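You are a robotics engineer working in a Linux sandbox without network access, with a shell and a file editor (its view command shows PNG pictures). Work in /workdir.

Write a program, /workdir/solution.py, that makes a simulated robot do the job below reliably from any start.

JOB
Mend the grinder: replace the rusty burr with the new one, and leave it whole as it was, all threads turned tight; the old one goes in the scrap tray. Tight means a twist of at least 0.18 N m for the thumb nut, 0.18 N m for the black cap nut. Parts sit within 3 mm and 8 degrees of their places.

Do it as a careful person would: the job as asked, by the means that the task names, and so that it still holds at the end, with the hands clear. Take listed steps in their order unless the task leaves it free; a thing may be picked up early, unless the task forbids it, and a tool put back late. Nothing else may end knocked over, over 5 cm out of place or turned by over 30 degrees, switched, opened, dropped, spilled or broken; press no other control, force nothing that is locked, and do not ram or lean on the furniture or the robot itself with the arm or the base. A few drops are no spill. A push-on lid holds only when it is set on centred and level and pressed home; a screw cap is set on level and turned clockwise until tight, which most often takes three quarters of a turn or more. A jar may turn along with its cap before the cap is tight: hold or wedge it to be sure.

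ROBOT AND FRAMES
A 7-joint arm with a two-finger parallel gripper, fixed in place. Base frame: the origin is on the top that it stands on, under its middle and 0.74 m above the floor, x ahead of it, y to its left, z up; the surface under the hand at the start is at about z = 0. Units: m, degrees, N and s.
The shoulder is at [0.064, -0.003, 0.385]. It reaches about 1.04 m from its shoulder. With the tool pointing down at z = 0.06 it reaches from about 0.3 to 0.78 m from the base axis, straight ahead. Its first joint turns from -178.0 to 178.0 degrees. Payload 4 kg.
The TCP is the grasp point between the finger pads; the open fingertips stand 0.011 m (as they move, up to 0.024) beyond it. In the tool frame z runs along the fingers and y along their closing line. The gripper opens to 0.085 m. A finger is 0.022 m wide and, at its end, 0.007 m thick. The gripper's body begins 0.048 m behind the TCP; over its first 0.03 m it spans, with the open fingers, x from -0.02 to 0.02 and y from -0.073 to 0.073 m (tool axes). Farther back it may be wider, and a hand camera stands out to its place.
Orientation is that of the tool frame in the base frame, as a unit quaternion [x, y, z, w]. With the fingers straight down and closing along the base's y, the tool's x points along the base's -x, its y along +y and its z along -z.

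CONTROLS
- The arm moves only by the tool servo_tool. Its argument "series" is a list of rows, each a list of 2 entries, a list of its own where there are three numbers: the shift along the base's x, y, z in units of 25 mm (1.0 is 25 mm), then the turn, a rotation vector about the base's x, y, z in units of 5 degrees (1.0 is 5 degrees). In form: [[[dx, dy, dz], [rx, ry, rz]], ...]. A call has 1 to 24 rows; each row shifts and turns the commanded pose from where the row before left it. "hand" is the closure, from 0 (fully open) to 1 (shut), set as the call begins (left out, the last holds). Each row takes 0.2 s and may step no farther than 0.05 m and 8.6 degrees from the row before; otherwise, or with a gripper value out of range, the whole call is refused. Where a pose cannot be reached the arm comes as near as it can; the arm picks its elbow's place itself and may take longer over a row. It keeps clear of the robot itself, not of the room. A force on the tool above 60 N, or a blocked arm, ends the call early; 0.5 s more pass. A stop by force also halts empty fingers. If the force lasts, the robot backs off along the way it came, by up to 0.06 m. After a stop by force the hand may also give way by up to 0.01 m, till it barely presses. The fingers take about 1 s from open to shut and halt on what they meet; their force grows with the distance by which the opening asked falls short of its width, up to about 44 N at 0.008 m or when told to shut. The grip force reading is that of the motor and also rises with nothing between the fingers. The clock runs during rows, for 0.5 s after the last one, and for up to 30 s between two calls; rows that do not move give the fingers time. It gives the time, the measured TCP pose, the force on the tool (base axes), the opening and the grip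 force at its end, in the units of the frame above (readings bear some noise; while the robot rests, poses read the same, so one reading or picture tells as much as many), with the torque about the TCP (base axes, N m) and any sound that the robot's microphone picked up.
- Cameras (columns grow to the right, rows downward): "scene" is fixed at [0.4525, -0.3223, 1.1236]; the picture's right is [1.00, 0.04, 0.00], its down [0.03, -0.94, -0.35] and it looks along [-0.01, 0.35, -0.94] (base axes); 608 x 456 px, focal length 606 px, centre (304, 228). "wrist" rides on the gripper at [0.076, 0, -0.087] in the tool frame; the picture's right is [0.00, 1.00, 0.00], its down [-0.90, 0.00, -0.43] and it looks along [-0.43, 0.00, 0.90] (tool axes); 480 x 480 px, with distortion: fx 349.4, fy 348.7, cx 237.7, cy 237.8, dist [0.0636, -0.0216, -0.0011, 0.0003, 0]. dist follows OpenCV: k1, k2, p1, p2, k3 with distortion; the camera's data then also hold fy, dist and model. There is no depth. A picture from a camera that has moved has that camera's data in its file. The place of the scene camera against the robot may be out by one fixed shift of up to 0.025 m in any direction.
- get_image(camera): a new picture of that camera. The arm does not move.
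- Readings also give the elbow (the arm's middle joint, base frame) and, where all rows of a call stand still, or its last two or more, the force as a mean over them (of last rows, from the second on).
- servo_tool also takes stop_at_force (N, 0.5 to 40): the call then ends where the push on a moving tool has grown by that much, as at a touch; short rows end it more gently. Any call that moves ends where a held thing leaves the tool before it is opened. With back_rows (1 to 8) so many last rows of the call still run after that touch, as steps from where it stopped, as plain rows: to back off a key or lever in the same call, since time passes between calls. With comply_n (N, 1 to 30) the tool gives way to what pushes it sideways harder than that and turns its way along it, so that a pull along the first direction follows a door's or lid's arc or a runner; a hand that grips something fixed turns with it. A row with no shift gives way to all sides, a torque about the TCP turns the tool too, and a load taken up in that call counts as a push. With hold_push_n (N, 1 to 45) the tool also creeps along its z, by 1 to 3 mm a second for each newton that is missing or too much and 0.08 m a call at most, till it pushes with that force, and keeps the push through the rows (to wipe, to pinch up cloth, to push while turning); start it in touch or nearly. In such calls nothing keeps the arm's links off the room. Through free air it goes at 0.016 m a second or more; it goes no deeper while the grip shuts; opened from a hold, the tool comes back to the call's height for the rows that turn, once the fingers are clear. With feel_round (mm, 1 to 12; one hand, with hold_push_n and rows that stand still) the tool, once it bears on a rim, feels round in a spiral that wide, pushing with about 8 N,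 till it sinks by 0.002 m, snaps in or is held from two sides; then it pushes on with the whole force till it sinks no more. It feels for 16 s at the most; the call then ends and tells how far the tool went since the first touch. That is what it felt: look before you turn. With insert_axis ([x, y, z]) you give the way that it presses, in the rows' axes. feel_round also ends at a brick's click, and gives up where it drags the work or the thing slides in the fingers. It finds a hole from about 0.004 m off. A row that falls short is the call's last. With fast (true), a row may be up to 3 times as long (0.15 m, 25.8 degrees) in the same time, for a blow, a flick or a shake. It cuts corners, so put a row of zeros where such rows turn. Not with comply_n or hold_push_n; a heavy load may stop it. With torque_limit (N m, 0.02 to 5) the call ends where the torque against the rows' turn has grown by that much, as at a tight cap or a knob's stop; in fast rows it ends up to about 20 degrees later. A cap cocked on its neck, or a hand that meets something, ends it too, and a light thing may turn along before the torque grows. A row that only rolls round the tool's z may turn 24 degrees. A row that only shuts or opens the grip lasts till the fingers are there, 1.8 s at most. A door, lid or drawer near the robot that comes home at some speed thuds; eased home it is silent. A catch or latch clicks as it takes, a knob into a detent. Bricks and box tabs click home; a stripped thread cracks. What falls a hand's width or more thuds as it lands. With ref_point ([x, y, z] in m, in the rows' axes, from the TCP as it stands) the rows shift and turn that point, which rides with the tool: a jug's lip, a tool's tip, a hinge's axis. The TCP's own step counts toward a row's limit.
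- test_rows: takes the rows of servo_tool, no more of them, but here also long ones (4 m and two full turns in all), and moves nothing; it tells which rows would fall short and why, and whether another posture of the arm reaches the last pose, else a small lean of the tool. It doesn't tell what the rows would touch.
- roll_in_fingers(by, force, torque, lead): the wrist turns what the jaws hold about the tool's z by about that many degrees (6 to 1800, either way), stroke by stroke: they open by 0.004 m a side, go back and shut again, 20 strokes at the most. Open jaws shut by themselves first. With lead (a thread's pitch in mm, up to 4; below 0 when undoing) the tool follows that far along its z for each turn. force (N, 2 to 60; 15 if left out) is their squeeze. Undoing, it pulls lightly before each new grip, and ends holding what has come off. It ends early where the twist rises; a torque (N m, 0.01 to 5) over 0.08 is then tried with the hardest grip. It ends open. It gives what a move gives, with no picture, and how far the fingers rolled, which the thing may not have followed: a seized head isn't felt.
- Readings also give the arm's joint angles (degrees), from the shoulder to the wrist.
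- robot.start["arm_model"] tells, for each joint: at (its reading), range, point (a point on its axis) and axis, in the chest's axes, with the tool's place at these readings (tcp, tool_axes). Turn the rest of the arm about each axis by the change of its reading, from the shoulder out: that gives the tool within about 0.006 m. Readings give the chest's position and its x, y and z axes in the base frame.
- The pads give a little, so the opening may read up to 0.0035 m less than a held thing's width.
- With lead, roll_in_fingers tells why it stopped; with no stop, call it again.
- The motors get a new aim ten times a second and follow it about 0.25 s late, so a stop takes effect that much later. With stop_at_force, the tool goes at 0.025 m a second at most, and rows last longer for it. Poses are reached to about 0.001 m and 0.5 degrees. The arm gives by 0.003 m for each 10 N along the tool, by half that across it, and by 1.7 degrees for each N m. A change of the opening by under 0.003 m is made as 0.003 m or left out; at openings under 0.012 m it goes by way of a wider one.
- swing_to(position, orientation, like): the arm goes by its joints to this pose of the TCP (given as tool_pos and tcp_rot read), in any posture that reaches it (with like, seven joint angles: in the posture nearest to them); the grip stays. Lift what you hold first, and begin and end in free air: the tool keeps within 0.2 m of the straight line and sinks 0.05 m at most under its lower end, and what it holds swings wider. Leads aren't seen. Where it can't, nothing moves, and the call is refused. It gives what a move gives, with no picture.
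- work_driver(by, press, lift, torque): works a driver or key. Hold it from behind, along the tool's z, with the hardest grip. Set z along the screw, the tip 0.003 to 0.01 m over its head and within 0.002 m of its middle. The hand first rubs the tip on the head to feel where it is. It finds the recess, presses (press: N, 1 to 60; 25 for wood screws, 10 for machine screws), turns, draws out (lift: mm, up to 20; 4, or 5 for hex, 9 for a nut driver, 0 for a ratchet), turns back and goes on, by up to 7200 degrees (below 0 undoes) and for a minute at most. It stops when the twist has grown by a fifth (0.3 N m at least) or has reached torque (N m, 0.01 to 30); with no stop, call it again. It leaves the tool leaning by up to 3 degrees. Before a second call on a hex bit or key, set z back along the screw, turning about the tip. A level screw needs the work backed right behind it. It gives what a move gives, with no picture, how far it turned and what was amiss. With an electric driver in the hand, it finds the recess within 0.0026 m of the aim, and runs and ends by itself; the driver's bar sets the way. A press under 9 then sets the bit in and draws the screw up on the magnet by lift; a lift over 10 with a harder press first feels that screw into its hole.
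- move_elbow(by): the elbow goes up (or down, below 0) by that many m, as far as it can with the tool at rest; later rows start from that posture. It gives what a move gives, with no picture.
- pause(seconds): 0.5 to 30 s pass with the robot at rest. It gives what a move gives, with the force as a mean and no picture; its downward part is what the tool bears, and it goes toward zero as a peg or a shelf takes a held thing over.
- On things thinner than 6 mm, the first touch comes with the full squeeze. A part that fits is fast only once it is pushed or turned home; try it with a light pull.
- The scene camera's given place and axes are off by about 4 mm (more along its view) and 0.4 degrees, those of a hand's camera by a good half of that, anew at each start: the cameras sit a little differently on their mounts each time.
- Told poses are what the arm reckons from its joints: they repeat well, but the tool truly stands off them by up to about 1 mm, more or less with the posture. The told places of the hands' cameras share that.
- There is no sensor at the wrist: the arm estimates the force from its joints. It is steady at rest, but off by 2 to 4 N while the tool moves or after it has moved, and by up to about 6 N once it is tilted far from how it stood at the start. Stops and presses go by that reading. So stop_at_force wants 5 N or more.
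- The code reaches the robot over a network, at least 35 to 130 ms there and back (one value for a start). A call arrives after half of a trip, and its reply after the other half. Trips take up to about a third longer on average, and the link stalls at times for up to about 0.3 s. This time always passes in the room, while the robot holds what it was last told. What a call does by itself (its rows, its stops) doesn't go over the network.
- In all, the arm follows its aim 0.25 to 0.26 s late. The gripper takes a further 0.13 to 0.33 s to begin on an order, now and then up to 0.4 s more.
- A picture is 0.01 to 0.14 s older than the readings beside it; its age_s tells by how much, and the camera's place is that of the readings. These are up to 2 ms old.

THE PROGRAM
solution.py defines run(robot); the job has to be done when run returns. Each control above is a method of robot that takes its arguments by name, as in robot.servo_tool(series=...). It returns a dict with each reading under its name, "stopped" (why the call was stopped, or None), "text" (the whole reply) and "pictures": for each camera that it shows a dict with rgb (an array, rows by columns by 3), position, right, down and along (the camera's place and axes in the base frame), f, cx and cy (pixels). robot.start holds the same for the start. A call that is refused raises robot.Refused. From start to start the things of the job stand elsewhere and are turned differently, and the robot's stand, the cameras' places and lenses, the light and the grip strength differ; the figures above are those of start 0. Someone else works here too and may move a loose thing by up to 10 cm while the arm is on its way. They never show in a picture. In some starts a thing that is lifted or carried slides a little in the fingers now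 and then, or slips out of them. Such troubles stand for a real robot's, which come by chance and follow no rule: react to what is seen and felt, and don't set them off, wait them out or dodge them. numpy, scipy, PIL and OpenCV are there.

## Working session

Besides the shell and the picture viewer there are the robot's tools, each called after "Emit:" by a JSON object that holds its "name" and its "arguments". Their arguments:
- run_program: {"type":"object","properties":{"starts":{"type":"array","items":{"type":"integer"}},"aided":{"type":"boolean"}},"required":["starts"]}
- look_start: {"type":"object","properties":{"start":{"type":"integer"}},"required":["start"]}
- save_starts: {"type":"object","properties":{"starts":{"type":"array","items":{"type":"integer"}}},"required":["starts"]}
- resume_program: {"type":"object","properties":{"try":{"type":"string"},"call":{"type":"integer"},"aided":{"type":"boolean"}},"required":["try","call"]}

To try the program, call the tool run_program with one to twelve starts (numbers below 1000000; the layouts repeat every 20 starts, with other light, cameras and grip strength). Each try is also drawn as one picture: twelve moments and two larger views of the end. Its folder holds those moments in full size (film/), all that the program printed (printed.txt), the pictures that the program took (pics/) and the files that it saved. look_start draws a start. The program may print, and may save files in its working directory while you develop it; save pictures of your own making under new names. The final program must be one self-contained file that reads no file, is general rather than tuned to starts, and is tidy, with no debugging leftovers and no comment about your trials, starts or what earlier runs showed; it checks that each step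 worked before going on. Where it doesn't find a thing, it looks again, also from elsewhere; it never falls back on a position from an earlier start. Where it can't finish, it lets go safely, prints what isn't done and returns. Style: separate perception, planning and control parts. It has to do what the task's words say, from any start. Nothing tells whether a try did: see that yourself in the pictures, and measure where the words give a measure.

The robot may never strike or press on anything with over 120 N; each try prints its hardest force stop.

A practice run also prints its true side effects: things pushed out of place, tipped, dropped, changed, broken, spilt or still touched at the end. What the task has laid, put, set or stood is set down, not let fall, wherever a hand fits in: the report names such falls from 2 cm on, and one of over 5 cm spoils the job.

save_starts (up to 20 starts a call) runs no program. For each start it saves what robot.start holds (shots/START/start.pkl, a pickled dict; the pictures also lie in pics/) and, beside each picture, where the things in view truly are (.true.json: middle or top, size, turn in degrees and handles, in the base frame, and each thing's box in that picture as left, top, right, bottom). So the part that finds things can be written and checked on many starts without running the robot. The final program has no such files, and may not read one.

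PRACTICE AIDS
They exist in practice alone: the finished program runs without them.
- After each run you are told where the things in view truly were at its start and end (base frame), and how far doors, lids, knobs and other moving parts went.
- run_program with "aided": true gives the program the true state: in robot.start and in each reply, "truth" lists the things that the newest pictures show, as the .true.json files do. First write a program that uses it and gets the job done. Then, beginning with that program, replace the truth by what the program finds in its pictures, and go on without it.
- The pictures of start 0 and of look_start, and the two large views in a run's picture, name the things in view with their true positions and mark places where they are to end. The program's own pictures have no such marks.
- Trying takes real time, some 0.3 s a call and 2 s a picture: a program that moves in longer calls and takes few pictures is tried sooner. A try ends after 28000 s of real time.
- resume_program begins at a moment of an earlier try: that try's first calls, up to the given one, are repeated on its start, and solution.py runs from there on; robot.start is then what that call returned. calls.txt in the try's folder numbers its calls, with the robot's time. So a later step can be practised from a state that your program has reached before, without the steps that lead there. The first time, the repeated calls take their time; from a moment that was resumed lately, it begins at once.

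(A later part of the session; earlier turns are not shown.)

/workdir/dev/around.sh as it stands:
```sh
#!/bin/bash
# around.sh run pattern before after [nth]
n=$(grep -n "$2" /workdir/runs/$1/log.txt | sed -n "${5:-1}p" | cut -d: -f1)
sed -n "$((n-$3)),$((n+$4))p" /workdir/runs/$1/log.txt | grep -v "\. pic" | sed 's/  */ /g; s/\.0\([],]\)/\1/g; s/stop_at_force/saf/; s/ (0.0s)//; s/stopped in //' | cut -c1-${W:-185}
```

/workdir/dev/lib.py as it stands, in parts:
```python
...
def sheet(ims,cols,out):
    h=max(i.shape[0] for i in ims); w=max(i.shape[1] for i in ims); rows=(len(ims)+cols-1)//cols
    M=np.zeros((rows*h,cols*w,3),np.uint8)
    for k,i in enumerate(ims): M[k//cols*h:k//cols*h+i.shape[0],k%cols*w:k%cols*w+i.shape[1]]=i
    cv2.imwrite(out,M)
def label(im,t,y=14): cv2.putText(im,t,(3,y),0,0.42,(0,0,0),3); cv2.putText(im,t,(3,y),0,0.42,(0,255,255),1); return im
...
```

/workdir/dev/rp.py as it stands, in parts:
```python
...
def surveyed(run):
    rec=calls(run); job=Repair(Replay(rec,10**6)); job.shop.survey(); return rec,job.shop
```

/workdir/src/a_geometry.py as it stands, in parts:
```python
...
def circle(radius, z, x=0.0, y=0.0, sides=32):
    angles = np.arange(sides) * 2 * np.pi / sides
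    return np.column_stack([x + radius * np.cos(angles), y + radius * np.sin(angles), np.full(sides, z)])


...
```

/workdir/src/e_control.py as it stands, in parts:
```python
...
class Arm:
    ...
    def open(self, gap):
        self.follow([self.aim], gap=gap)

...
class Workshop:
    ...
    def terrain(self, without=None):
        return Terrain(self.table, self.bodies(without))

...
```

View /workdir/runs/014_start13/film.png

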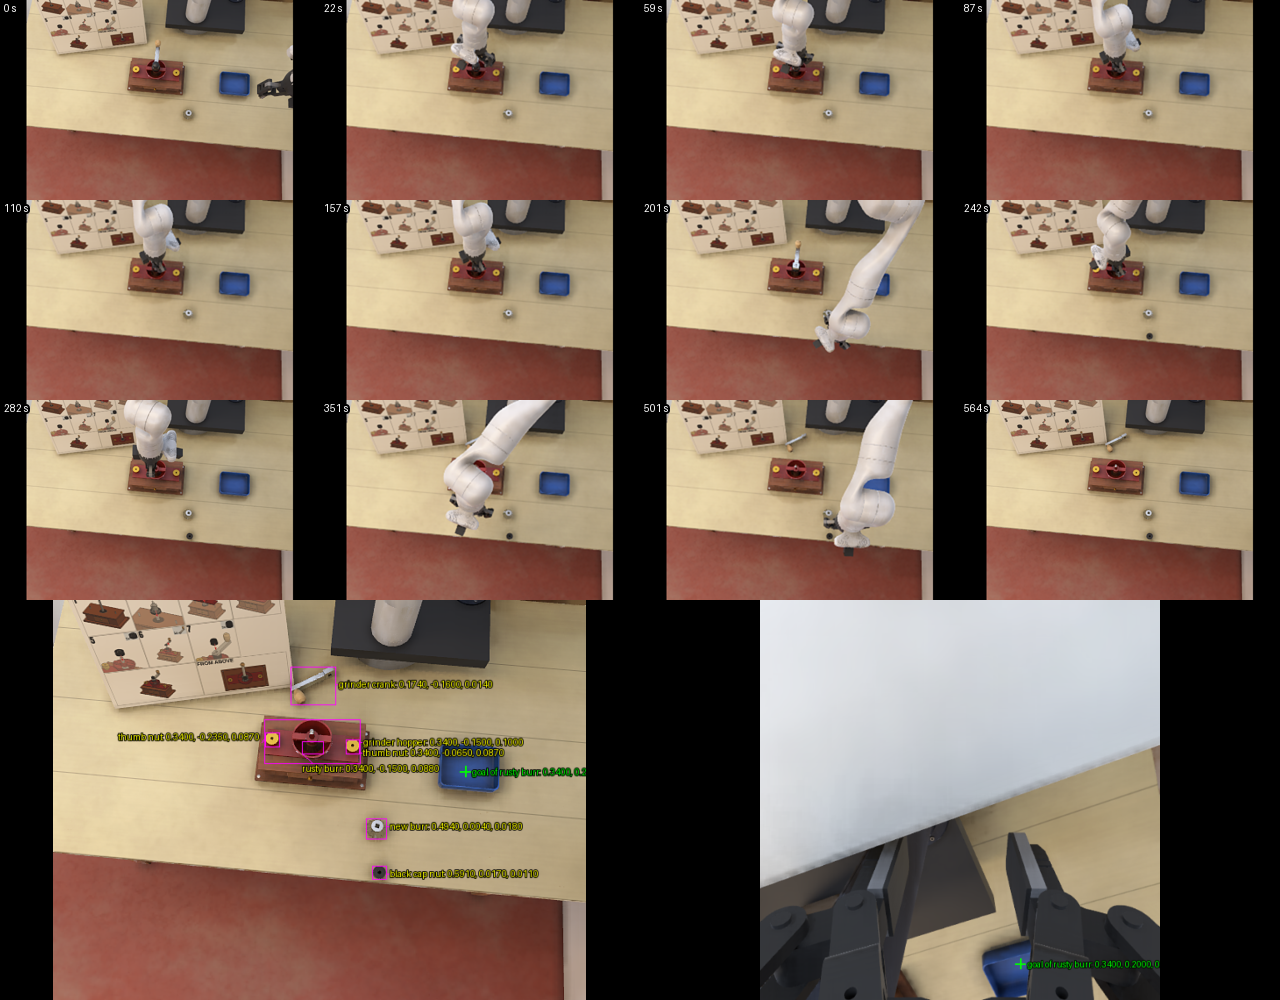

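```bash
cd /workdir; for r in 11 12 13 14 16 17 18 19; do echo "== $r"; grep -E -B1 -A0 "INJECTED" runs/014_start$r/log.txt | grep servo | sed 's/  */ /g' | cut -c1-120 >/tmp/a; grep -E "INJECTED|PRINT|identify|^.{12}= grinder|  = grinder" runs/014_start$r/log.txt | sed 's/  */ /g' | awk '/INJECTED/{getline l < "/tmp/a"; print "DROP " l; next} {print}' | cut -c1-170 | head -40; done
```

```text
== 11
 19 38.7 ~ identify bmill scrap 0.53 at [348.0,294.0,15.0] yaw 96 tilt 0.1 ERR [-0.2,-0.0,-0.0] dyaw 0.7 truetilt None (0.5s)
 23 48.0 ~ identify new burr 0.42 at [532.0,436.0,18.0] yaw -14 tilt 0.0 ERR [-0.3,-0.5,-0.0] dyaw 0.8 truetilt 0 (1.9s)
 23 48.0 = grinder [549.6,289.8,-0.4] yaw -179.8 camerr [-1.2,-1.3,-2.8] scene [-18.3,1.9,-0.4] ERR [-0.4,-0.2] 0.2
DROP  52 164.5 . servo 7 d[-27.7,47.4,-44.3] r[-0.0,0.0,-47.0] -> p[522.4,336.9,164.2] h133 F[0.5,0.5,-0.2] Tz-0.03 g26.4 J-4
 54 167.6 PRINT Trouble while trying to take off the cap nut: it slipped out of the fingers.
 63 181.5 ~ identify black cap nut 0.54 at [523.0,345.0,81.0] yaw -3 tilt 0.0 ERR [-0.6,-0.6,0.0] dyaw 0.0 truetilt 0 (1.9s)
 67 188.3 PRINT Trouble while trying to take off the cap nut: it is not where it was expected.
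 76 202.5 ~ identify black cap nut 0.52 at [523.0,345.0,81.0] yaw 3 tilt 0.0 ERR [-0.7,-0.7,-0.0] dyaw 0.0 truetilt 0 (2.0s)
DROP  199 529.4 . servo 10 d[-78.0,79.1,-34.7] r[-0.0,0.0,-71.0] -> p[387.2,369.2,101.2] h114 F[0.0,1.9,-0.8] Tz-0.03 g26.8 J
 201 532.4 PRINT Trouble while trying to take off the right thumb nut: it slipped out of the fingers.
 209 545.3 ~ identify thumb nut 0.49 at [392.0,450.0,13.0] yaw 73 tilt 90.0 ERR [-0.6,0.3,0.3] dyaw 0.0 truetilt 90 (0.7s)
DROP  286 669.4 . servo 8 d[63.9,95.0,65.6] r[0.0,0.0,-4.0] -> p[506.9,152.8,176.1] h5 F[-0.1,2.5,-4.1] Tz0.06 g26.0 J-9,-20 
 288 672.3 PRINT Trouble while trying to fit the hopper: it slipped out of the fingers.
 296 685.2 ~ identify grinder hopper 0.61 at [491.0,145.0,39.0] yaw 28 tilt 5.7 ERR [0.2,-0.3,-0.9] dyaw 0.2 truetilt 6 (7.0s)
DROP  411 932.8 . servo 13 d[26.6,-94.6,69.2] r[0.0,0.0,91.0] -> p[629.3,321.3,142.6] h133 F[0.0,2.5,-1.3] Tz-0.19 g24.9 J-46
 413 935.5 PRINT Trouble while trying to fit the left thumb nut: it slipped out of the fingers.
 430 967.8 ~ identify thumb nut 0.51 at [517.0,443.0,13.0] yaw 31 tilt 90.0 ERR [-0.0,-0.2,0.3] dyaw 0.0 truetilt 90 (0.6s)
 471 1016.9 PRINT Trouble while trying to fit the left thumb nut: it is not where it was expected.
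 479 1031.6 ~ identify thumb nut 0.52 at [585.0,417.0,13.0] yaw 68 tilt 90.0 ERR [-0.7,-0.4,0.3] dyaw 0.0 truetilt 90 (0.6s)
 569 1236.4 PRINT Trouble while trying to fit the collar: it is not where it was expected.
 577 1249.5 ~ identify black collar 0.63 at [375.0,491.0,7.0] yaw -4 tilt 0.0 ERR [-0.1,-0.2,0.1] dyaw 0.0 truetilt 0 (0.6s)
 599 1279.3 PRINT Trouble while trying to fit the collar: it has slid in the fingers.
 624 1320.7 PRINT Trouble while trying to fit the crank: it is not where it was expected.
 632 1335.8 ~ identify grinder crank 0.09 at [576.0,80.0,24.0] yaw -11 tilt 0.0 ERR [135.5,-94.5,-0.0] dyaw -61.7 truetilt 0 (0.7s)
 636 1343.9 ~ identify grinder crank 0.58 at [441.0,174.0,24.0] yaw 51 tilt 0.0 ERR [-0.2,0.1,0.1] dyaw -0.1 truetilt 0 (2.1s)
DROP  647 1360.2 . servo 11 d[49.0,79.8,96.1] r[0.0,0.0,76.0] -> p[523.8,226.6,162.4] h36 F[0.6,3.0,-1.6] Tz-0.09 g24.0 J-8,4
 649 1363.0 PRINT Trouble while trying to fit the crank: it slipped out of the fingers.
 658 1377.9 ~ identify grinder crank 0.45 at [557.0,153.0,14.0] yaw 93 tilt 84.0 ERR [-0.3,-1.5,0.4] dyaw -0.5 truetilt 82 (1.9s)
 667 1391.6 PRINT Trouble while trying to fit the crank: it is not where it was expected.
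 675 1405.7 ~ identify grinder crank 0.45 at [556.0,153.0,14.0] yaw 92 tilt 84.0 ERR [-0.5,-1.4,0.3] dyaw -0.5 truetilt 82 (2.6s)
 677 1412.7 PRINT Trouble while trying to fit the crank: the arm stopped on its way.
 681 1418.2 PRINT Trouble while trying to fit the crank: the arm stopped on its way.
 685 1423.6 PRINT Trouble while trying to fit the crank: the arm stopped on its way.
 689 1429.3 PRINT Trouble while trying to fit the crank: the arm stopped on its way.
 693 1435.0 PRINT Trouble while trying to fit the crank: the arm stopped on its way.
 695 1438.7 PRINT Stopped: could not fit the crank. Not done: fit the crank; fit the cap nut; set the crank straight; check the grinder and draw the hand clear.
== 12
 19 37.9 ~ identify bmill scrap 0.60 at [136.0,485.0,15.0] yaw 170 tilt 0.1 ERR [-0.5,0.6,-0.1] dyaw -0.6 truetilt None (0.5s)
 23 46.5 ~ identify new burr 0.48 at [236.0,311.0,18.0] yaw 12 tilt 0.0 ERR [-0.8,0.8,-0.0] dyaw -0.9 truetilt 0 (2.2s)
 23 46.5 = grinder [449.5,340.6,-0.8] yaw 179.6 camerr [0.4,-1.3,-8.0] scene [-15.0,17.2,-0.8] ERR [-0.5,0.6] -0.4
DROP  90 210.1 . servo 2 d[0.0,0.0,34.0] r[0.0,0.0,0.0] {'stop_at_force': 20} -> p[450.6,340.0,190.0] h-0 F[0.3,0.8,0.7] Tz-0
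 92 212.9 PRINT Trouble while trying to take off the collar: it slipped out of the fingers.
 100 224.5 ~ identify black collar 0.60 at [449.0,341.0,137.0] yaw -1 tilt 0.0 ERR [-0.7,0.7,-0.0] dyaw 0.0 truetilt 0 (3.8s)
DROP  188 490.0 . servo 1 d[0.0,0.0,-15.5] r[0.0,0.0,0.0] {'stop_at_force': 8} -> p[279.3,379.6,57.9] h30 F[-0.4,3.3,1.2] Tz0
 190 493.0 PRINT Trouble while trying to take off the right thumb nut: it slipped out of the fingers.
 199 507.2 ~ identify thumb nut 0.67 at [279.0,381.0,11.0] yaw -1 tilt 0.0 ERR [-0.8,0.7,-0.0] dyaw 0.0 truetilt 0 (0.6s)
DROP  212 528.0 . servo 8 d[-120.1,45.4,-42.7] r[0.0,0.0,49.0] -> p[329.8,385.8,208.6] h49 F[1.0,1.0,-3.2] Tz-0.01 g25.8 J-16
 214 531.0 PRINT Trouble while trying to take off the hopper: it slipped out of the fingers.
 237 573.9 ~ identify grinder hopper 0.08 at [296.0,389.0,30.0] yaw 162 tilt 0.0 ERR [4.8,-13.7,-10.0] dyaw -76.1 truetilt 85 (0.6s)
 254 614.6 ~ identify grinder hopper 0.07 at [297.0,354.0,30.0] yaw 90 tilt 0.0 ERR [6.4,-49.4,-10.0] dyaw 31.7 truetilt 85 (0.3s)
 258 620.8 ~ identify grinder hopper 0.01 at [296.0,328.0,30.0] yaw 177 tilt 0.0 ERR [5.5,-75.4,-10.0] dyaw -60.8 truetilt 85 (0.2s)
 264 632.7 ~ identify grinder hopper 0.10 at [452.0,639.0,30.0] yaw -0 tilt 0.0 ERR [161.1,236.0,-10.0] dyaw -58.4 truetilt 85 (0.3s)
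 279 671.1 ~ identify grinder hopper 0.09 at [-230.0,365.0,30.0] yaw 90 tilt 0.1 ERR [-520.9,-37.8,-10.0] dyaw 31.7 truetilt 85 (0.3s)
 288 699.0 PRINT Stopped: the hopper was not found. Not done: take off the hopper; put the rusty burr in the scrap tray; fit the new burr; fit the hopper; fit the right t
== 13
 19 39.1 ~ identify bmill scrap 0.57 at [341.0,199.0,15.0] yaw 90 tilt 0.2 ERR [0.6,-0.6,-0.2] dyaw 0.1 truetilt None (0.5s)
 23 49.1 ~ identify new burr 0.52 at [495.0,4.0,18.0] yaw 77 tilt 0.0 ERR [0.7,-0.5,-0.1] dyaw 0.0 truetilt 0 (3.2s)
 23 49.1 = grinder [340.3,-150.5,-0.6] yaw 90.0 camerr [-0.2,-2.2,-4.2] scene [8.0,-7.9,-0.6] ERR [0.3,-0.5] 0.0
DROP  54 161.4 . servo 5 d[25.8,-4.0,-0.0] r[-0.0,0.0,-32.0] -> p[365.9,-154.6,208.4] h90 F[0.9,0.9,0.7] Tz0.13 g26.2 J-61,70
 56 164.2 PRINT Trouble while trying to take off the cap nut: it slipped out of the fingers.
 65 178.4 ~ identify black cap nut 0.00 at [193.0,-231.0,13.0] yaw -80 tilt 90.0 ERR [-398.1,-248.1,2.0] dyaw 0.0 truetilt 180 (0.1s)
 77 201.0 ~ identify black cap nut 0.59 at [591.0,16.0,11.0] yaw 3 tilt 180.0 ERR [0.0,-0.9,-0.0] dyaw 0.0 truetilt 180 (0.6s)
DROP  88 216.0 . servo 2 d[0.0,0.0,37.1] r[0.0,0.0,0.0] {'stop_at_force': 20} -> p[334.7,-150.8,209.1] h-0 F[0.4,1.3,0.7] Tz0
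 90 218.8 PRINT Trouble while trying to take off the crank: it slipped out of the fingers.
 98 233.3 ~ identify grinder crank 0.46 at [176.0,-160.0,14.0] yaw -147 tilt 84.0 ERR [1.9,0.2,0.4] dyaw 1.5 truetilt 82 (1.0s)
DROP  110 248.1 . servo 4 d[50.5,-6.9,-30.0] r[0.0,0.0,15.0] -> p[390.5,-157.9,176.7] h-45 F[0.2,1.5,0.1] Tz0.14 g32.3 J20,-3
 112 250.8 PRINT Trouble while trying to take off the collar: it slipped out of the fingers.
 120 265.1 ~ identify black collar 0.01 at [379.0,150.0,17.0] yaw 177 tilt 90.0 ERR [-674.5,53.8,741.0] dyaw 0.0 truetilt 90 (0.1s)
 132 289.3 ~ identify black collar 0.00 at [264.0,-75.0,7.0] yaw -1 tilt 0.0 (0.2s)
 136 295.4 ~ identify black collar 0.00 at [348.0,-159.0,172.0] yaw 5 tilt 0.0 (0.1s)
 148 318.9 ~ identify black collar 0.27 at [135.0,-131.0,14.0] yaw 35 tilt 80.6 (3.2s)
 157 342.5 ~ identify black collar 0.05 at [179.0,-210.0,17.0] yaw 62 tilt 90.0 (0.4s)
 180 405.0 ~ identify black collar 0.27 at [145.0,-143.0,26.0] yaw -139 tilt 83.2 (3.4s)
 187 426.6 ~ identify black collar 0.06 at [344.0,267.0,17.0] yaw 88 tilt 90.0 (0.7s)
 214 521.6 PRINT Trouble while trying to take off the collar: the arm stopped on its way.
 217 527.0 PRINT Trouble while trying to take off the collar: the arm stopped on its way.
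 222 533.1 PRINT Trouble while trying to take off the collar: the arm stopped on its way.
 227 540.3 PRINT Trouble while trying to take off the collar: the arm stopped on its way.
 232 544.9 PRINT Trouble while trying to take off the collar: the arm stopped on its way.
 237 550.1 PRINT Trouble while trying to take off the collar: the arm stopped on its way.
 242 556.0 PRINT Trouble while trying to take off the collar: the arm stopped on its way.
 244 559.2 PRINT Stopped: could not take off the collar. Not done: take off the collar; take off the left thumb nut; take off the right thumb nut; take off the hopper; pu
== 14
 19 38.0 ~ identify bmill scrap 0.55 at [718.0,-69.0,15.0] yaw 7 tilt 0.0 ERR [1.5,0.2,-0.1] dyaw -0.3 truetilt None (0.5s)
 23 46.8 ~ identify new burr 0.56 at [722.0,130.0,18.0] yaw 94 tilt 0.0 ERR [1.6,0.5,-0.0] dyaw 0.0 truetilt 0 (3.3s)
 23 46.8 = grinder [551.6,60.4,-0.7] yaw -0.1 camerr [-0.8,1.8,1.0] scene [12.3,3.7,-0.7] ERR [1.6,0.4] -0.1
DROP  52 164.2 . servo 19 d[2.0,-86.5,-76.4] r[-0.0,0.0,-140.0] -> p[553.5,-26.5,132.5] h17 F[-1.0,-0.9,-0.6] Tz-0.07 g26.9 J
 54 167.0 PRINT Trouble while trying to take off the cap nut: it slipped out of the fingers.
 63 180.7 ~ identify black cap nut 0.51 at [555.0,-26.0,11.0] yaw -2 tilt 0.0 ERR [1.4,0.7,-0.0] dyaw 0.0 truetilt 0 (0.7s)
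DROP  76 195.6 . servo 7 d[30.0,-89.8,-44.5] r[0.0,0.0,47.0] -> p[581.8,-30.0,162.0] h-41 F[-1.7,-0.6,-0.5] Tz-0.07 g24.1 J-1
 78 198.8 PRINT Trouble while trying to take off the crank: it slipped out of the fingers.
 86 212.2 ~ identify grinder crank 0.07 at [503.0,74.0,189.0] yaw -101 tilt 0.0 ERR [501.3,1276.3,915.0] dyaw -93.6 truetilt 82 (1.0s)
 90 220.2 ~ identify grinder crank 0.22 at [600.0,-13.0,14.0] yaw 91 tilt 84.0 ERR [598.1,1189.1,740.4] dyaw 97.7 truetilt 82 (4.8s)
 101 248.7 ~ identify grinder crank 0.13 at [661.0,77.0,14.0] yaw 6 tilt 84.0 (5.7s)
 105 260.8 ~ identify grinder crank 0.20 at [600.0,-11.0,14.0] yaw 91 tilt 98.2 ERR [598.1,1190.7,740.3] dyaw 98.4 truetilt 82 (6.2s)
 111 278.3 ~ identify grinder crank 0.34 at [133.0,-4.0,14.0] yaw -1 tilt 84.0 (3.6s)
DROP  235 605.1 . servo 3 d[29.4,-16.3,-0.0] r[0.0,0.0,-4.0] -> p[580.3,43.8,230.7] h12 F[0.6,-0.7,-2.2] Tz-0.07 g24.8 J-19,-
 237 607.8 PRINT Trouble while trying to put the rusty burr in the scrap tray: it slipped out of the fingers.
 245 622.0 ~ identify rusty burr 0.22 at [349.0,207.0,18.0] yaw 47 tilt 180.0 ERR [-239.0,165.5,-70.0] dyaw 36.1 truetilt 0 (3.1s)
 258 659.5 ~ identify rusty burr 0.11 at [-122.0,-150.0,18.0] yaw 45 tilt 0.0 ERR [-709.5,-191.5,-70.0] dyaw 33.9 truetilt 0 (3.1s)
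 264 681.3 ~ identify rusty burr 0.06 at [543.0,-225.0,17.0] yaw 149 tilt 106.0 ERR [-45.3,-266.3,-71.2] dyaw -41.7 truetilt 0 (0.2s)
 271 694.1 ~ identify rusty burr 0.06 at [709.0,-221.0,17.0] yaw 160 tilt 106.0 ERR [120.9,-261.7,-71.2] dyaw -30.9 truetilt 0 (0.1s)
 278 710.9 ~ identify rusty burr 0.05 at [448.0,-221.0,17.0] yaw 161 tilt 106.0 ERR [-140.1,-261.5,-71.2] dyaw -30.5 truetilt 0 (0.1s)
 284 724.2 ~ identify rusty burr 0.05 at [170.0,219.0,17.0] yaw 30 tilt 106.0 ERR [-417.8,177.8,-71.2] dyaw 19.1 truetilt 0 (0.1s)
 290 739.0 ~ identify rusty burr 0.05 at [472.0,-222.0,17.0] yaw 164 tilt 106.0 ERR [-116.3,-262.6,-71.2] dyaw -27.4 truetilt 0 (0.1s)
 297 752.6 ~ identify rusty burr 0.04 at [765.0,-220.0,17.0] yaw 14 tilt 106.0 ERR [177.4,-260.7,-71.2] dyaw 3.5 truetilt 0 (0.1s)
 306 771.7 ~ identify rusty burr 0.05 at [527.0,-220.0,17.0] yaw 20 tilt 106.0 ERR [-61.2,-260.8,-71.2] dyaw 8.6 truetilt 0 (0.2s)
 314 790.5 PRINT Trouble while trying to put the rusty burr in the scrap tray: the arm stopped on its way.
 334 837.0 ~ identify rusty burr 0.11 at [-124.0,-151.0,18.0] yaw 24 tilt 0.0 ERR [-712.0,-192.0,-70.0] dyaw 12.8 truetilt 0 (3.0s)
 348 881.4 ~ identify rusty burr 0.06 at [295.0,-223.0,17.0] yaw 162 tilt 106.0 ERR [-293.4,-263.7,-71.2] dyaw -28.8 truetilt 0 (0.1s)
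 354 897.4 ~ identify rusty burr 0.01 at [-89.0,215.0,17.0] yaw 80 tilt 106.0 ERR [-677.0,173.7,-71.2] dyaw -20.8 truetilt 0 (0.1s)
 363 922.1 ~ identify rusty burr 0.04 at [442.0,-221.0,17.0] yaw 162 tilt 106.0 ERR [-146.3,-261.6,-71.2] dyaw -29.4 truetilt 0 (0.1s)
 372 949.8 ~ identify rusty burr 0.10 at [146.0,-229.0,17.0] yaw 165 tilt 106.0 ERR [-442.3,-269.7,-71.2] dyaw -25.7 truetilt 0 (0.1s)
 384 982.8 ~ identify rusty burr 0.04 at [523.0,-221.0,17.0] yaw 164 tilt 106.0 ERR [-64.8,-262.0,-71.2] dyaw -26.5 truetilt 0 (0.1s)
 390 994.9 ~ identify rusty burr 0.05 at [480.0,-222.0,17.0] yaw 163 tilt 106.0 ERR [-107.7,-262.6,-71.2] dyaw -27.9 truetilt 0 (0.1s)
 398 1011.2 ~ identify rusty burr 0.05 at [626.0,-231.0,17.0] yaw 7 tilt 106.0 ERR [37.9,-272.0,-71.2] dyaw -3.7 truetilt 0 (0.1s)
 408 1037.5 ~ identify rusty burr 0.05 at [792.0,-220.0,17.0] yaw 13 tilt 106.0 ERR [203.9,-260.5,-71.2] dyaw 2.0 truetilt 0 (0.1s)
 421 1071.9 PRINT Stopped: the rusty burr was not found. Not done: put the rusty burr in the scrap tray; fit the new burr; fit the hopper; fit the right thumb nut; fit th
== 16
 19 38.8 ~ identify bmill scrap 0.59 at [200.0,339.0,15.0] yaw -0 tilt 0.2 ERR [-0.4,-0.5,-0.0] dyaw -0.2 truetilt None (0.5s)
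 23 46.7 ~ identify new burr 0.45 at [354.0,384.0,18.0] yaw 13 tilt 0.0 ERR [-0.1,-0.8,0.0] dyaw 0.6 truetilt 0 (2.2s)
 23 46.7 = grinder [549.5,339.5,-0.4] yaw 179.8 camerr [-1.2,0.4,0.4] scene [-7.8,0.8,-0.4] ERR [-0.5,-0.5] -0.2
DROP  57 171.3 . servo 2 d[0.0,0.0,-30.9] r[0.0,0.0,0.0] {'stop_at_force': 8} -> p[476.9,453.5,36.8] h77 F[-1.0,2.5,-2.1] Tz0
DROP  132 352.4 . servo 18 d[-107.3,-176.9,-49.9] r[0.0,0.0,-133.0] -> p[527.6,163.4,85.7] h48 F[0.3,1.4,-0.9] Tz-0.01 g26.8 
 134 355.4 PRINT Trouble while trying to take off the left thumb nut: it slipped out of the fingers.
 142 368.1 ~ identify thumb nut 0.66 at [527.0,165.0,13.0] yaw 0 tilt 14.0 ERR [-0.4,-0.4,0.1] dyaw 0.0 truetilt 14 (2.9s)
DROP  171 481.1 . servo 13 d[-32.7,-74.8,-17.1] r[0.0,0.0,-95.0] -> p[432.1,265.3,118.7] h96 F[0.1,2.4,0.0] Tz-0.12 g26.8 J-3
 173 483.9 PRINT Trouble while trying to take off the right thumb nut: it slipped out of the fingers.
 181 497.2 ~ identify thumb nut 0.69 at [354.0,137.0,11.0] yaw -4 tilt 0.0 ERR [-0.7,-0.3,0.0] dyaw 0.0 truetilt 0 (0.6s)
DROP  212 548.5 . servo 5 d[-72.9,22.8,-13.5] r[0.0,0.0,7.0] -> p[476.5,363.7,218.0] h37 F[0.7,2.6,-1.5] Tz0.12 g24.8 J-16,-1
 214 551.2 PRINT Trouble while trying to put the rusty burr in the scrap tray: it slipped out of the fingers.
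 259 650.9 PRINT Stopped: the rusty burr was not found. Not done: put the rusty burr in the scrap tray; fit the new burr; fit the hopper; fit the right thumb nut; fit the
== 17
 19 36.2 ~ identify bmill scrap 0.58 at [754.0,71.0,15.0] yaw 18 tilt 0.0 ERR [0.0,1.4,-0.2] dyaw -0.2 truetilt None (0.5s)
 23 45.2 ~ identify new burr 0.42 at [634.0,-125.0,18.0] yaw 48 tilt 0.0 ERR [0.4,1.5,-0.0] dyaw -0.1 truetilt 0 (3.2s)
 23 45.2 = grinder [550.0,61.3,-0.1] yaw 0.3 camerr [-0.7,-1.2,-2.0] scene [17.8,2.0,-0.1] ERR [-0.0,1.3] 0.3
DROP  163 441.9 . servo 17 d[46.7,-96.9,-37.4] r[-0.0,0.0,-124.0] -> p[681.8,-36.9,98.7] h33 F[-1.7,0.1,1.1] Tz-0.12 g26.9 J-
 165 444.8 PRINT Trouble while trying to take off the right thumb nut: it slipped out of the fingers.
 175 459.2 ~ identify thumb nut 0.67 at [682.0,-36.0,11.0] yaw 2 tilt 0.0 ERR [0.3,1.4,-0.0] dyaw 0.0 truetilt 0 (0.6s)
DROP  313 728.1 . servo 3 d[0.0,0.0,40.0] r[0.0,0.0,0.0] {'stop_at_force': 20} -> p[387.2,57.3,74.9] h13 F[-1.4,-0.9,-1.4] Tz
 315 730.8 PRINT Trouble while trying to fit the left thumb nut: it slipped out of the fingers.
 323 743.5 ~ identify thumb nut 0.62 at [387.0,58.0,11.0] yaw 0 tilt 0.0 ERR [0.1,1.2,-0.1] dyaw 0.0 truetilt 0 (0.6s)
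DROP  400 897.9 . servo 3 d[-10.7,-25.1,20.1] r[0.0,0.0,-16.0] -> p[633.7,189.7,86.2] h5 F[0.6,-0.7,-2.3] Tz-0.15 g24.0 J1,-1
 402 900.6 PRINT Trouble while trying to fit the crank: it slipped out of the fingers.
 410 914.4 ~ identify grinder crank 0.57 at [634.0,191.0,24.0] yaw 95 tilt 0.0 ERR [0.2,1.1,0.1] dyaw -0.0 truetilt 0 (2.4s)
 489 1094.7 PRINT Done: the burr is changed, the threads are tight and the old burr is in the tray.
== 18
 19 39.9 ~ identify bmill scrap 0.57 at [199.0,340.0,15.0] yaw 0 tilt 0.3 ERR [-0.7,-0.2,0.1] dyaw 0.2 truetilt None (0.5s)
 23 48.4 ~ identify new burr 0.45 at [312.0,462.0,18.0] yaw -9 tilt 0.0 ERR [-0.8,-0.4,0.0] dyaw 0.3 truetilt 0 (1.5s)
 23 48.4 = grinder [549.1,339.6,-0.2] yaw -179.8 camerr [0.1,0.4,-1.3] scene [-9.7,11.2,-0.2] ERR [-0.9,-0.4] 0.2
DROP  90 214.9 . servo 3 d[0.0,0.0,51.0] r[0.0,0.0,0.0] {'stop_at_force': 20} -> p[549.5,339.8,208.7] h15 F[0.3,-0.6,-1.4] Tz
 92 217.5 PRINT Trouble while trying to take off the collar: it slipped out of the fingers.
 100 229.7 ~ identify black collar 0.62 at [549.0,340.0,137.0] yaw -1 tilt 0.0 ERR [-0.8,-0.2,0.1] dyaw 0.0 truetilt 0 (3.8s)
DROP  148 379.8 . servo 16 d[-79.1,-158.8,-44.2] r[0.0,-0.0,-118.0] -> p[555.6,180.4,92.9] h63 F[0.5,0.4,-1.1] Tz-0.13 g26.9 
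 150 382.6 PRINT Trouble while trying to take off the left thumb nut: it slipped out of the fingers.
 158 395.7 ~ identify thumb nut 0.67 at [555.0,181.0,11.0] yaw 2 tilt 0.0 ERR [-1.0,-0.1,0.1] dyaw 0.0 truetilt 0 (0.6s)
DROP  208 537.0 . servo 2 d[-5.1,-18.1,0.0] r[0.0,0.0,0.0] -> p[544.6,320.8,250.5] h0 F[1.6,1.1,-4.3] Tz0.0 g26.0 J-14,-40 
 210 539.7 PRINT Trouble while trying to take off the hopper: it slipped out of the fingers.
 225 566.7 ~ identify grinder hopper 0.16 at [540.0,307.0,100.0] yaw 1 tilt 0.0 ERR [-10.2,-5.7,-49.0] dyaw -0.7 truetilt 75 (9.1s)
 229 581.5 ~ identify grinder hopper 0.17 at [540.0,307.0,106.0] yaw 0 tilt 0.0 ERR [-9.8,-6.4,-43.0] dyaw -1.6 truetilt 75 (9.4s)
 239 609.2 ~ identify grinder hopper 0.16 at [542.0,308.0,115.0] yaw 1 tilt 0.0 ERR [-8.4,-5.1,-34.0] dyaw -1.4 truetilt 75 (10.1s)
 245 630.0 ~ identify grinder hopper 0.01 at [469.0,380.0,100.0] yaw 89 tilt 0.0 ERR [-80.5,66.9,-49.0] dyaw 87.0 truetilt 75 (1.1s)
 251 641.0 ~ identify grinder hopper 0.10 at [426.0,638.0,30.0] yaw 0 tilt 0.0 ERR [-123.7,324.8,-119.0] dyaw -1.8 truetilt 75 (0.2s)
 256 652.0 ~ identify grinder hopper 0.00 at [533.0,218.0,30.0] yaw 165 tilt 0.0 ERR [-16.6,-95.3,-119.0] dyaw -16.5 truetilt 75 (0.4s)
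 285 721.2 ~ identify grinder hopper 0.09 at [46.0,638.0,30.0] yaw 0 tilt 0.1 ERR [-503.5,325.4,-119.0] dyaw -1.7 truetilt 75 (0.2s)
 285 721.2 PRINT Stopped: the hopper was not found. Not done: take off the hopper; put the rusty burr in the scrap tray; fit the new burr; fit the hopper; fit the right t
== 19
 19 37.8 ~ identify bmill scrap 0.58 at [433.0,435.0,15.0] yaw 105 tilt 0.2 ERR [0.5,-0.5,-0.0] dyaw -0.2 truetilt None (0.5s)
 23 46.5 ~ identify new burr 0.51 at [573.0,446.0,18.0] yaw 67 tilt 0.0 ERR [0.7,-1.2,-0.0] dyaw 0.3 truetilt 0 (1.5s)
 23 46.5 = grinder [550.2,289.6,-0.3] yaw 179.8 camerr [-1.7,1.2,4.4] scene [-1.9,-1.8,-0.3] ERR [0.2,-0.4] -0.2
DROP  54 162.6 . servo 4 d[-23.0,3.3,-0.0] r[-0.0,-0.0,-23.0] -> p[525.8,293.4,208.4] h158 F[2.3,0.5,-1.3] Tz0.08 g26.0 J-54,
 56 165.4 PRINT Trouble while trying to take off the cap nut: it slipped out of the fingers.
 85 224.3 ~ identify black cap nut 0.25 at [53.0,133.0,13.0] yaw 13 tilt 41.6 (2.5s)
 98 259.8 ~ identify black cap nut 0.00 at [73.0,173.0,13.0] yaw -1 tilt 90.0 (0.1s)
 114 304.9 ~ identify black cap nut 0.00 at [-127.0,135.0,13.0] yaw 84 tilt 90.0 ERR [-90.6,-579.7,742.0] dyaw 0.0 truetilt 0 (0.1s)
 118 312.6 PRINT Stopped: the cap nut was not found. Not done: take off the cap nut; take off the crank; take off the collar; take off the left thumb nut; take off the ri
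```

```bash
cd /workdir; W=230 dev/around.sh 014_start11 "INJECTED" 0 75 5
```

```text
 647 1360.2 INJECTED DROP
 648 1361.5 . servo 1 d[0,0,0] r[0,0,0] {'hand': 0.55} -> p[524.1,226.7,162.5] h36 F[0.6,2.5,-0.1] Tz-0.06 g38.1 J-8,4 
 649 1363.0 . servo 1 d[0,0,0] r[0,0,0] {'hand': 1.0} -> p[524,226.7,162.4] h36 F[0.6,2.5,-0.1] Tz-0.07 g0.0 J-8,4 
 649 1363.0 PRINT Trouble while trying to fit the crank: it slipped out of the fingers.
 649 1363.0 RECOVER
 650 1364.7 . servo 1 d[0,0,0] r[0,0,0] {'hand': 0.47} -> p[524,226.7,162.4] h36 F[0.5,2.6,-0.1] Tz-0.06 g44.4 J-8,4 
 651 1367.3 . pause 0 d[0,0,0] r[0,0,0] {'seconds': 2} -> p[524,226.7,162.4] h36 F[0.7,2.6,0] Tz-0.06 g44.4 J-8,4 
 651 1367.3 FIT crank
 651 1367.3 FIND crank
 652 1368.4 . servo 2 d[0,0,6.3] r[0,0,0] -> p[523.8,226.9,168.3] h36 F[0.5,2.3,0.6] Tz-0.12 g44.4 J-9,4 
 653 1370.0 . servo 5 d[0,0,81.7] r[0,0,0] -> p[523.9,227.3,250.8] h36 F[1.2,1.1,-0.8] Tz-0.13 g44.4 J-10,5 
 654 1370.0 ~ candidates grinder crank 0.56 [599,180,12]; 0.10 [113,-38,12]; 0.08 [393,335,0]; 0.03 [412,223,12] (1.4s)
 654 1370.0 _INSPECT crank
 655 1373.7 . servo 7 d[33.5,-74,-95.4] r[-0,-0,36] -> p[557.5,152.5,154.5] h72 F[2,2.8,0.2] Tz-0.01 g44.4 J-17,42 
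 657 1377.9 . servo 16 d[0.2,0.8,0.8] r[-0,-0,-110] -> p[557.5,154.7,155.9] h-38 F[0.9,1.1,-0.3] Tz0.07 g44.4 J12,-45 
 658 1377.9 ~ identify grinder crank 0.45 at [557,153,14] yaw 93 tilt 84.0 ERR [-0.3,-1.5,0.4] dyaw -0.5 truetilt 82 (1.9s)
 658 1377.9 PICK crank
 660 1383.8 . servo 12 d[-42.5,-46.9,-81.6] r[26,13,-50] {'hand': 0.53} -> p[514.5,107.2,74.2] h-88 F[2.7,2.4,0.2] Tz0.2 g39.6 J-3,-40 
 661 1383.8 ~ track grinder crank 0.38 at [556,150,14] yaw 94 tilt 84.0 ERR [-1,-3.9,0.4] dyaw 1.2 truetilt 82
 663 1385.4 . servo 2 d[0.7,2.3,-8.4] r[0,0,2] -> p[515.5,110,65.3] h-86 F[1.5,2.6,0.1] Tz0.14 g39.6 J-3,-39 
 664 1387.9 . servo 3 d[-1.5,19.9,-34.6] r[0,0,0] {'saf': 8} -> p[514.1,129.5,30.7] h-86 F[3.2,1.7,1.1] Tz0.23 g39.6 J-5,-37 
 665 1387.9 ~ track grinder crank 0.33 at [556,150,14] yaw 95 tilt 84.0 ERR [-1.1,-3.8,0.4] dyaw 1.5 truetilt 82
 666 1389.1 . servo 1 d[0,0,0] r[0,0,0] {'hand': 0.53} -> p[514.1,129.5,30.9] h-86 F[3.2,1.7,1.1] Tz0.23 g39.6 J-5,-37 
 667 1391.6 . servo 4 d[1.4,-20.4,34.7] r[-0,-0,-0] {'saf': 15} -> p[515.5,109.5,65.9] h-86 F[1.7,1.5,-1.5] Tz0.04 g39.6 J-3,-39 
 667 1391.6 PRINT Trouble while trying to fit the crank: it is not where it was expected.
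 667 1391.6 RECOVER
 668 1392.9 . servo 1 d[0,0,0] r[0,0,0] {'hand': 0.47} -> p[515.6,109.3,65.9] h-86 F[3.3,1.8,-0.3] Tz0.2 g45.5 J-3,-38 
 669 1395.5 . pause 0 d[0,0,0] r[0,0,0] {'seconds': 2} -> p[515.6,109.3,65.8] h-86 F[3.3,1.9,-0.3] Tz0.21 g45.5 J-3,-38 
 669 1395.5 FIT crank
 669 1395.5 FIND crank
 670 1398.0 . servo 9 d[0,0,184.4] r[-30,-2,0] -> p[516.2,109.2,250.2] h-86 F[2.4,1.9,-0.2] Tz-0.08 g45.5 J25,-85 
 671 1398.0 ~ candidates grinder crank 0.54 [599,180,12]; 0.24 [318,229,-0]; 0.11 [604,420,12]; 0.05 [667,208,0] (0.9s)
 671 1398.0 _INSPECT crank
 672 1401.6 . servo 9 d[41.5,43.2,-94.8] r[0,0,48] -> p[557.1,152.6,155.2] h-38 F[0.9,2.7,1.3] Tz-0.01 g45.5 J10,-47 
 674 1405.7 . servo 16 d[0.6,0.1,-0] r[-0,-0,110] -> p[556.8,152.9,154.7] h72 F[1.7,2.3,-0.8] Tz0.04 g45.5 J-19,40 
 675 1405.7 ~ identify grinder crank 0.45 at [556,153,14] yaw 92 tilt 84.0 ERR [-0.5,-1.4,0.3] dyaw -0.5 truetilt 82 (2.6s)
 675 1405.7 PICK crank
 677 1412.7 . servo 12 d[-41.1,-64.5,-88.4] r[51,-7,21] {'hand': 0.53} -> p[523.3,107.4,98.5] h90 F[3,2.4,0] Tz0.36 g39.6 J-54,89 STOP row 11: the arm was blocked (forearm on something outside); 
 677 1412.7 PRINT Trouble while trying to fit the crank: the arm stopped on its way.
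 677 1412.7 RECOVER
 678 1413.8 . servo 1 d[0,0,0] r[0,0,0] {'hand': 0.47} -> p[523.3,107.4,98.4] h90 F[3,2.4,0] Tz0.35 g45.5 J-54,89 
 679 1416.4 . pause 0 d[0,0,0] r[0,0,0] {'seconds': 2} -> p[523.3,107.4,98.4] h90 F[3,2.4,0] Tz0.37 g45.5 J-54,89 
 679 1416.4 FIT crank
 679 1416.4 PICK crank
 681 1418.2 . servo 4 d[-7.6,-19.1,-32.2] r[10,1,3] {'hand': 0.53} -> p[523.8,105.6,96.4] h91 F[3.8,2.9,-0.9] Tz0.46 g40.5 J-55,91 STOP row 3: the arm was blocked (forearm on something outside); 
 681 1418.2 PRINT Trouble while trying to fit the crank: the arm stopped on its way.
 681 1418.2 RECOVER
 682 1419.3 . servo 1 d[0,0,0] r[0,0,0] {'hand': 0.47} -> p[522.6,104.9,96] h91 F[3.5,2,-0.1] Tz0.46 g45.5 J-55,91 
 683 1422.0 . pause 0 d[0,0,0] r[0,0,0] {'seconds': 2} -> p[522.7,104.9,96] h91 F[3.5,1.9,0.1] Tz0.45 g45.5 J-55,91 
 683 1422.0 FIT crank
 683 1422.0 PICK crank
 685 1423.6 . servo 4 d[-8.1,-17.3,-30.1] r[9,2,2] {'hand': 0.53} -> p[520.7,108.1,100.4] h92 F[3.5,3.6,-0.3] Tz0.39 g40.5 J-56,92 STOP row 3: the arm was blocked (forearm on something outside); 
 685 1423.6 PRINT Trouble while trying to fit the crank: the arm stopped on its way.
 685 1423.6 RECOVER
 686 1424.8 . servo 1 d[0,0,0] r[0,0,0] {'hand': 0.47} -> p[521,108.1,100.4] h92 F[3.7,3.3,-0.7] Tz0.41 g45.5 J-56,92 
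 687 1427.5 . pause 0 d[0,0,0] r[0,0,0] {'seconds': 2} -> p[521,108.1,100.4] h92 F[3.8,3.3,-0.8] Tz0.41 g45.5 J-56,92 
 687 1427.5 FIT crank
 687 1427.5 PICK crank
 689 1429.3 . servo 4 d[-5,-19.8,-34.1] r[8,2,1] {'hand': 0.53} -> p[520.2,111.2,105.6] h93 F[3.4,1.7,-1.5] Tz0.47 g40.5 J-56,93 STOP row 3: the arm was blocked (forearm on something outside); 
 689 1429.3 PRINT Trouble while trying to fit the crank: the arm stopped on its way.
 689 1429.3 RECOVER
 690 1430.5 . servo 1 d[0,0,0] r[0,0,0] {'hand': 0.47} -> p[520,111.3,105.3] h93 F[2.5,2,-1.1] Tz0.36 g45.5 J-56,93 
 691 1433.2 . pause 0 d[0,0,0] r[0,0,0] {'seconds': 2} -> p[520,111.3,105.3] h93 F[2.5,2,-1.2] Tz0.36 g45.5 J-56,93 
 691 1433.2 FIT crank
 691 1433.2 PICK crank
 693 1435.0 . servo 4 d[-4.5,-22.9,-39.3] r[7,3,-1] {'hand': 0.53} -> p[519.8,115.1,110.6] h95 F[3.8,2.9,0] Tz0.41 g40.5 J-58,94 STOP row 3: the arm was blocked (forearm on something outside); 
 693 1435.0 PRINT Trouble while trying to fit the crank: the arm stopped on its way.
 693 1435.0 RECOVER
```

```bash
cd /workdir; cat dev/rp.py dev/lib.py dev/t12.py; cat dev/rl.py
```

```text
exec(open('/workdir/dev/lib.py').read())
def calls(run):
    rec=pickle.load(open(f'/workdir/runs/{run}/calls.pkl','rb'))
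    return rec
def pic(rec,i):
    r=rec[i][2]; p=dict(next(iter(r['pictures'].values()))) if i else dict(r['pictures']['wrist']); p['rgb']=cv2.imdecode(p['rgb'],1); return p
def gap_at(rec,i):
    while not isinstance(rec[i][2],dict) or 'finger_gap' not in rec[i][2]: i-=1
    return rec[i][2]['finger_gap']
class Done(BaseException): pass
class Replay:
    """Feeds recorded replies to the program; stops before call number `until`+1."""
    class Refused(Exception): pass
    def __init__(s,rec,until): s.rec,s.i,s.until=rec,0,until; s.start=s.un(rec[0][2])
    @staticmethod
    def un(r):
        r=dict(r); r['pictures']={k:dict(p,rgb=cv2.imdecode(p['rgb'],1)) for k,p in r['pictures'].items()}; return r
    def __getattr__(s,name):
        def call(**k):
            if s.i>=s.until: raise Done
            s.i+=1
            while s.i<len(s.rec) and (s.rec[s.i][0]!=name or s.rec[s.i][1].get('camera')!=k.get('camera')) and s.rec[s.i][0] in('get_image','test_rows'): s.i+=1
            if s.i>=len(s.rec): raise Done
            n,_,r=s.rec[s.i]; globals().get('_STATE',{})['n']=s.i
            if n!=name: print('DIVERGED at',s.i,n,name); raise Done
            if isinstance(r,str): raise s.Refused(r)
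            return s.un(r)
        return call
def replay(rec,until):
    job=Repair(Replay(rec,until))
    try: job.run()
    except Done: pass
    return job
def view_at(shop,rec,i):
    v=View(pic(rec,i),shop.wrist_tint,gap_at(rec,i)); v.move_camera(v.pose@shop.wrist_error); return v
def surveyed(run):
    rec=calls(run); job=Repair(Replay(rec,10**6)); job.shop.survey(); return rec,job.shop
import glob,pickle,time,sys,json
for _f in sorted(glob.glob('/workdir/src/*.py')): exec(compile(open(_f).read(),_f,'exec'))
np.set_printoptions(precision=2,suppress=True,linewidth=170)
def load(f): return pickle.load(open(f'/workdir/runs/{f}/rec.pkl','rb'))
RUNS=['009_start9','011_start29','011_start36','011_start22','011_start27','011_start31','011_start33','011_start35']+[f'008_start{s}' for s in (0,1,3,5,8,13,14)]
def gpose(rec):
    for r in rec:
        for t in r[2]:
            if t['name']=='grinder hopper': return shift(*t['centre'][:2])@turn(z=t['yaw'])
def draw(im,view,shape,pose,sc,org,col=(0,255,0)):
    pts,sp=shape.visible_edges(apply(inverse(pose),view.pose[:3,3]))
    for q in view.project(apply(pose,pts)):
        u=((q+0.5-org)*sc-0.5)
        if np.all(np.abs(u)<1e4): cv2.circle(im,(int(round(u[0])),int(round(u[1]))),1,col,-1)
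def crop(rgb,centre,half,sc):
    org=np.round(np.array(centre)-half).astype(int)
    M=np.array([[sc,0,(0.5-org[0])*sc-0.5],[0,sc,(0.5-org[1])*sc-0.5]],float)
    return cv2.warpAffine(np.ascontiguousarray(rgb[:,:,::-1]),M,(int(round(2*half*sc)),)*2,flags=cv2.INTER_CUBIC),org
def sheet(ims,cols,out):
    h=max(i.shape[0] for i in ims); w=max(i.shape[1] for i in ims); rows=(len(ims)+cols-1)//cols
    M=np.zeros((rows*h,cols*w,3),np.uint8)
    for k,i in enumerate(ims): M[k//cols*h:k//cols*h+i.shape[0],k%cols*w:k%cols*w+i.shape[1]]=i
    cv2.imwrite(out,M)
def label(im,t,y=14): cv2.putText(im,t,(3,y),0,0.42,(0,0,0),3); cv2.putText(im,t,(3,y),0,0.42,(0,255,255),1); return im
def painted(rgb,v):
    im=np.zeros_like(rgb)+40
    for c,col in dict(table=(150,150,150),steel=(255,255,255),rust=(0,90,160),red=(0,0,255),yellow=(0,255,255),blue=(255,0,0),black=(0,160,0)).items(): im[v.mask(c)]=col
    return im
exec(open('/workdir/dev/rp.py').read())
rec,shop=surveyed('012_start9'); ims=[]
for i in (203,207,209,226,232,237,251,258,262,268):
    v=view_at(shop,rec,i); name='rusty burr' if i<220 else 'new burr'
    t=[t for t in rec[i][2]['truth'] if t['name']==name][0]
    pose=shift(*t['centre'])@turn(z=t['yaw'])@shift(z=-0.018)
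    c=v.project(apply(pose,[[0,0,0.018]]))[0]
    im,org=crop(pic(rec,i)['rgb'],c,75,2.5); raw=im.copy(); draw(im,v,BURR_SHAPE,pose,2.5,org); ims+=[label(im,str(i))]
sheet(ims,4,'v/b.png')
# replay a run through the present code, with the log: rl.py run [until]
import sys,os,io,contextlib
exec(open('/workdir/dev/rp.py').read()); exec(open('/workdir/dev/wrap.py').read())
os.makedirs('/tmp/rl',exist_ok=True); os.chdir('/tmp/rl')
try: run(Replay(calls(sys.argv[1]),int(sys.argv[2]) if len(sys.argv)>2 else 10**6))
except Done: pass
```

View /workdir/runs/014_start11/film.png

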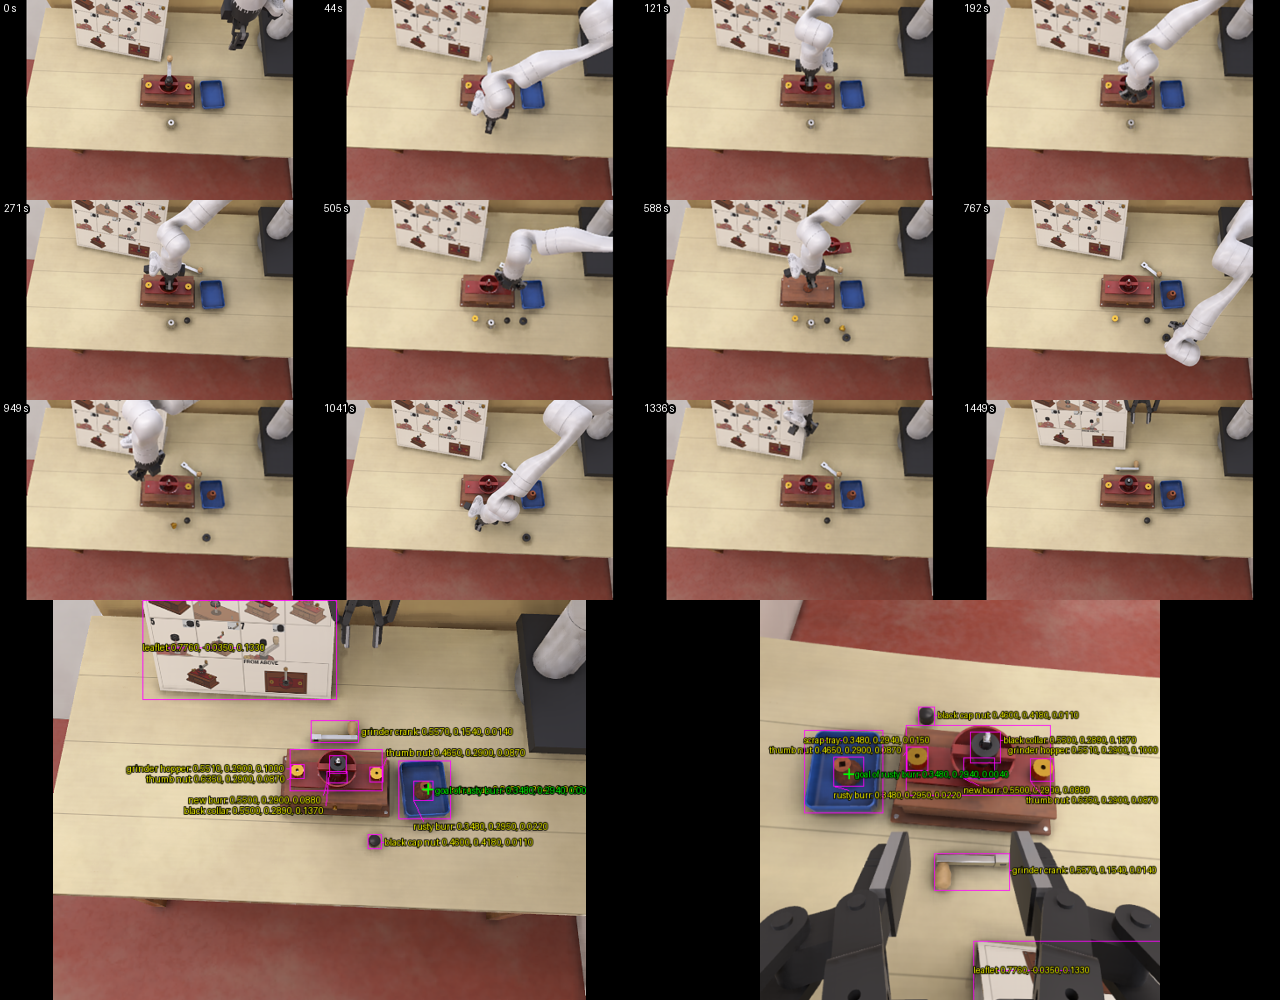

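```bash
cd /workdir; grep -il "slip\|left the tool" runs/0{08,09,10,11,12,13}_*/{printed,log}.txt 2>/dev/null; for f in runs/0{08,09,11,13}_*/printed.txt; do grep -iH "slip\|left the tool\|lost" $f | head -3 | cut -c1-220; done
cat > dev/t13.py <<'E'
exec(open('/workdir/dev/rp.py').read())
ims=[]
for run in ('014_start11','014_start13','014_start14','014_start12','014_start19','014_start17'):
    rec,shop=surveyed(run)
    t=shop.terrain(); H=t.heights[0.0]
    im=cv2.applyColorMap((np.clip(H/0.3,0,1)*255).astype(np.uint8),cv2.COLORMAP_JET)
    im=cv2.resize(im,(420,420),interpolation=cv2.INTER_AREA)
    cv2.circle(im,(210,210),4,(255,255,255),-1)
    ims.append(label(np.ascontiguousarray(im[::-1,::-1]),run))
sheet(ims,3,'v/b.png')
E
python dev/t13.py
```

```text
runs/008_start0/log.txt
runs/011_start29/log.txt
runs/012_start0/printed.txt
runs/012_start0/log.txt
runs/013_start4/printed.txt
runs/013_start4/log.txt
runs/013_start4/printed.txt:Trouble while trying to fit the new burr: it slipped out of the fingers.
```

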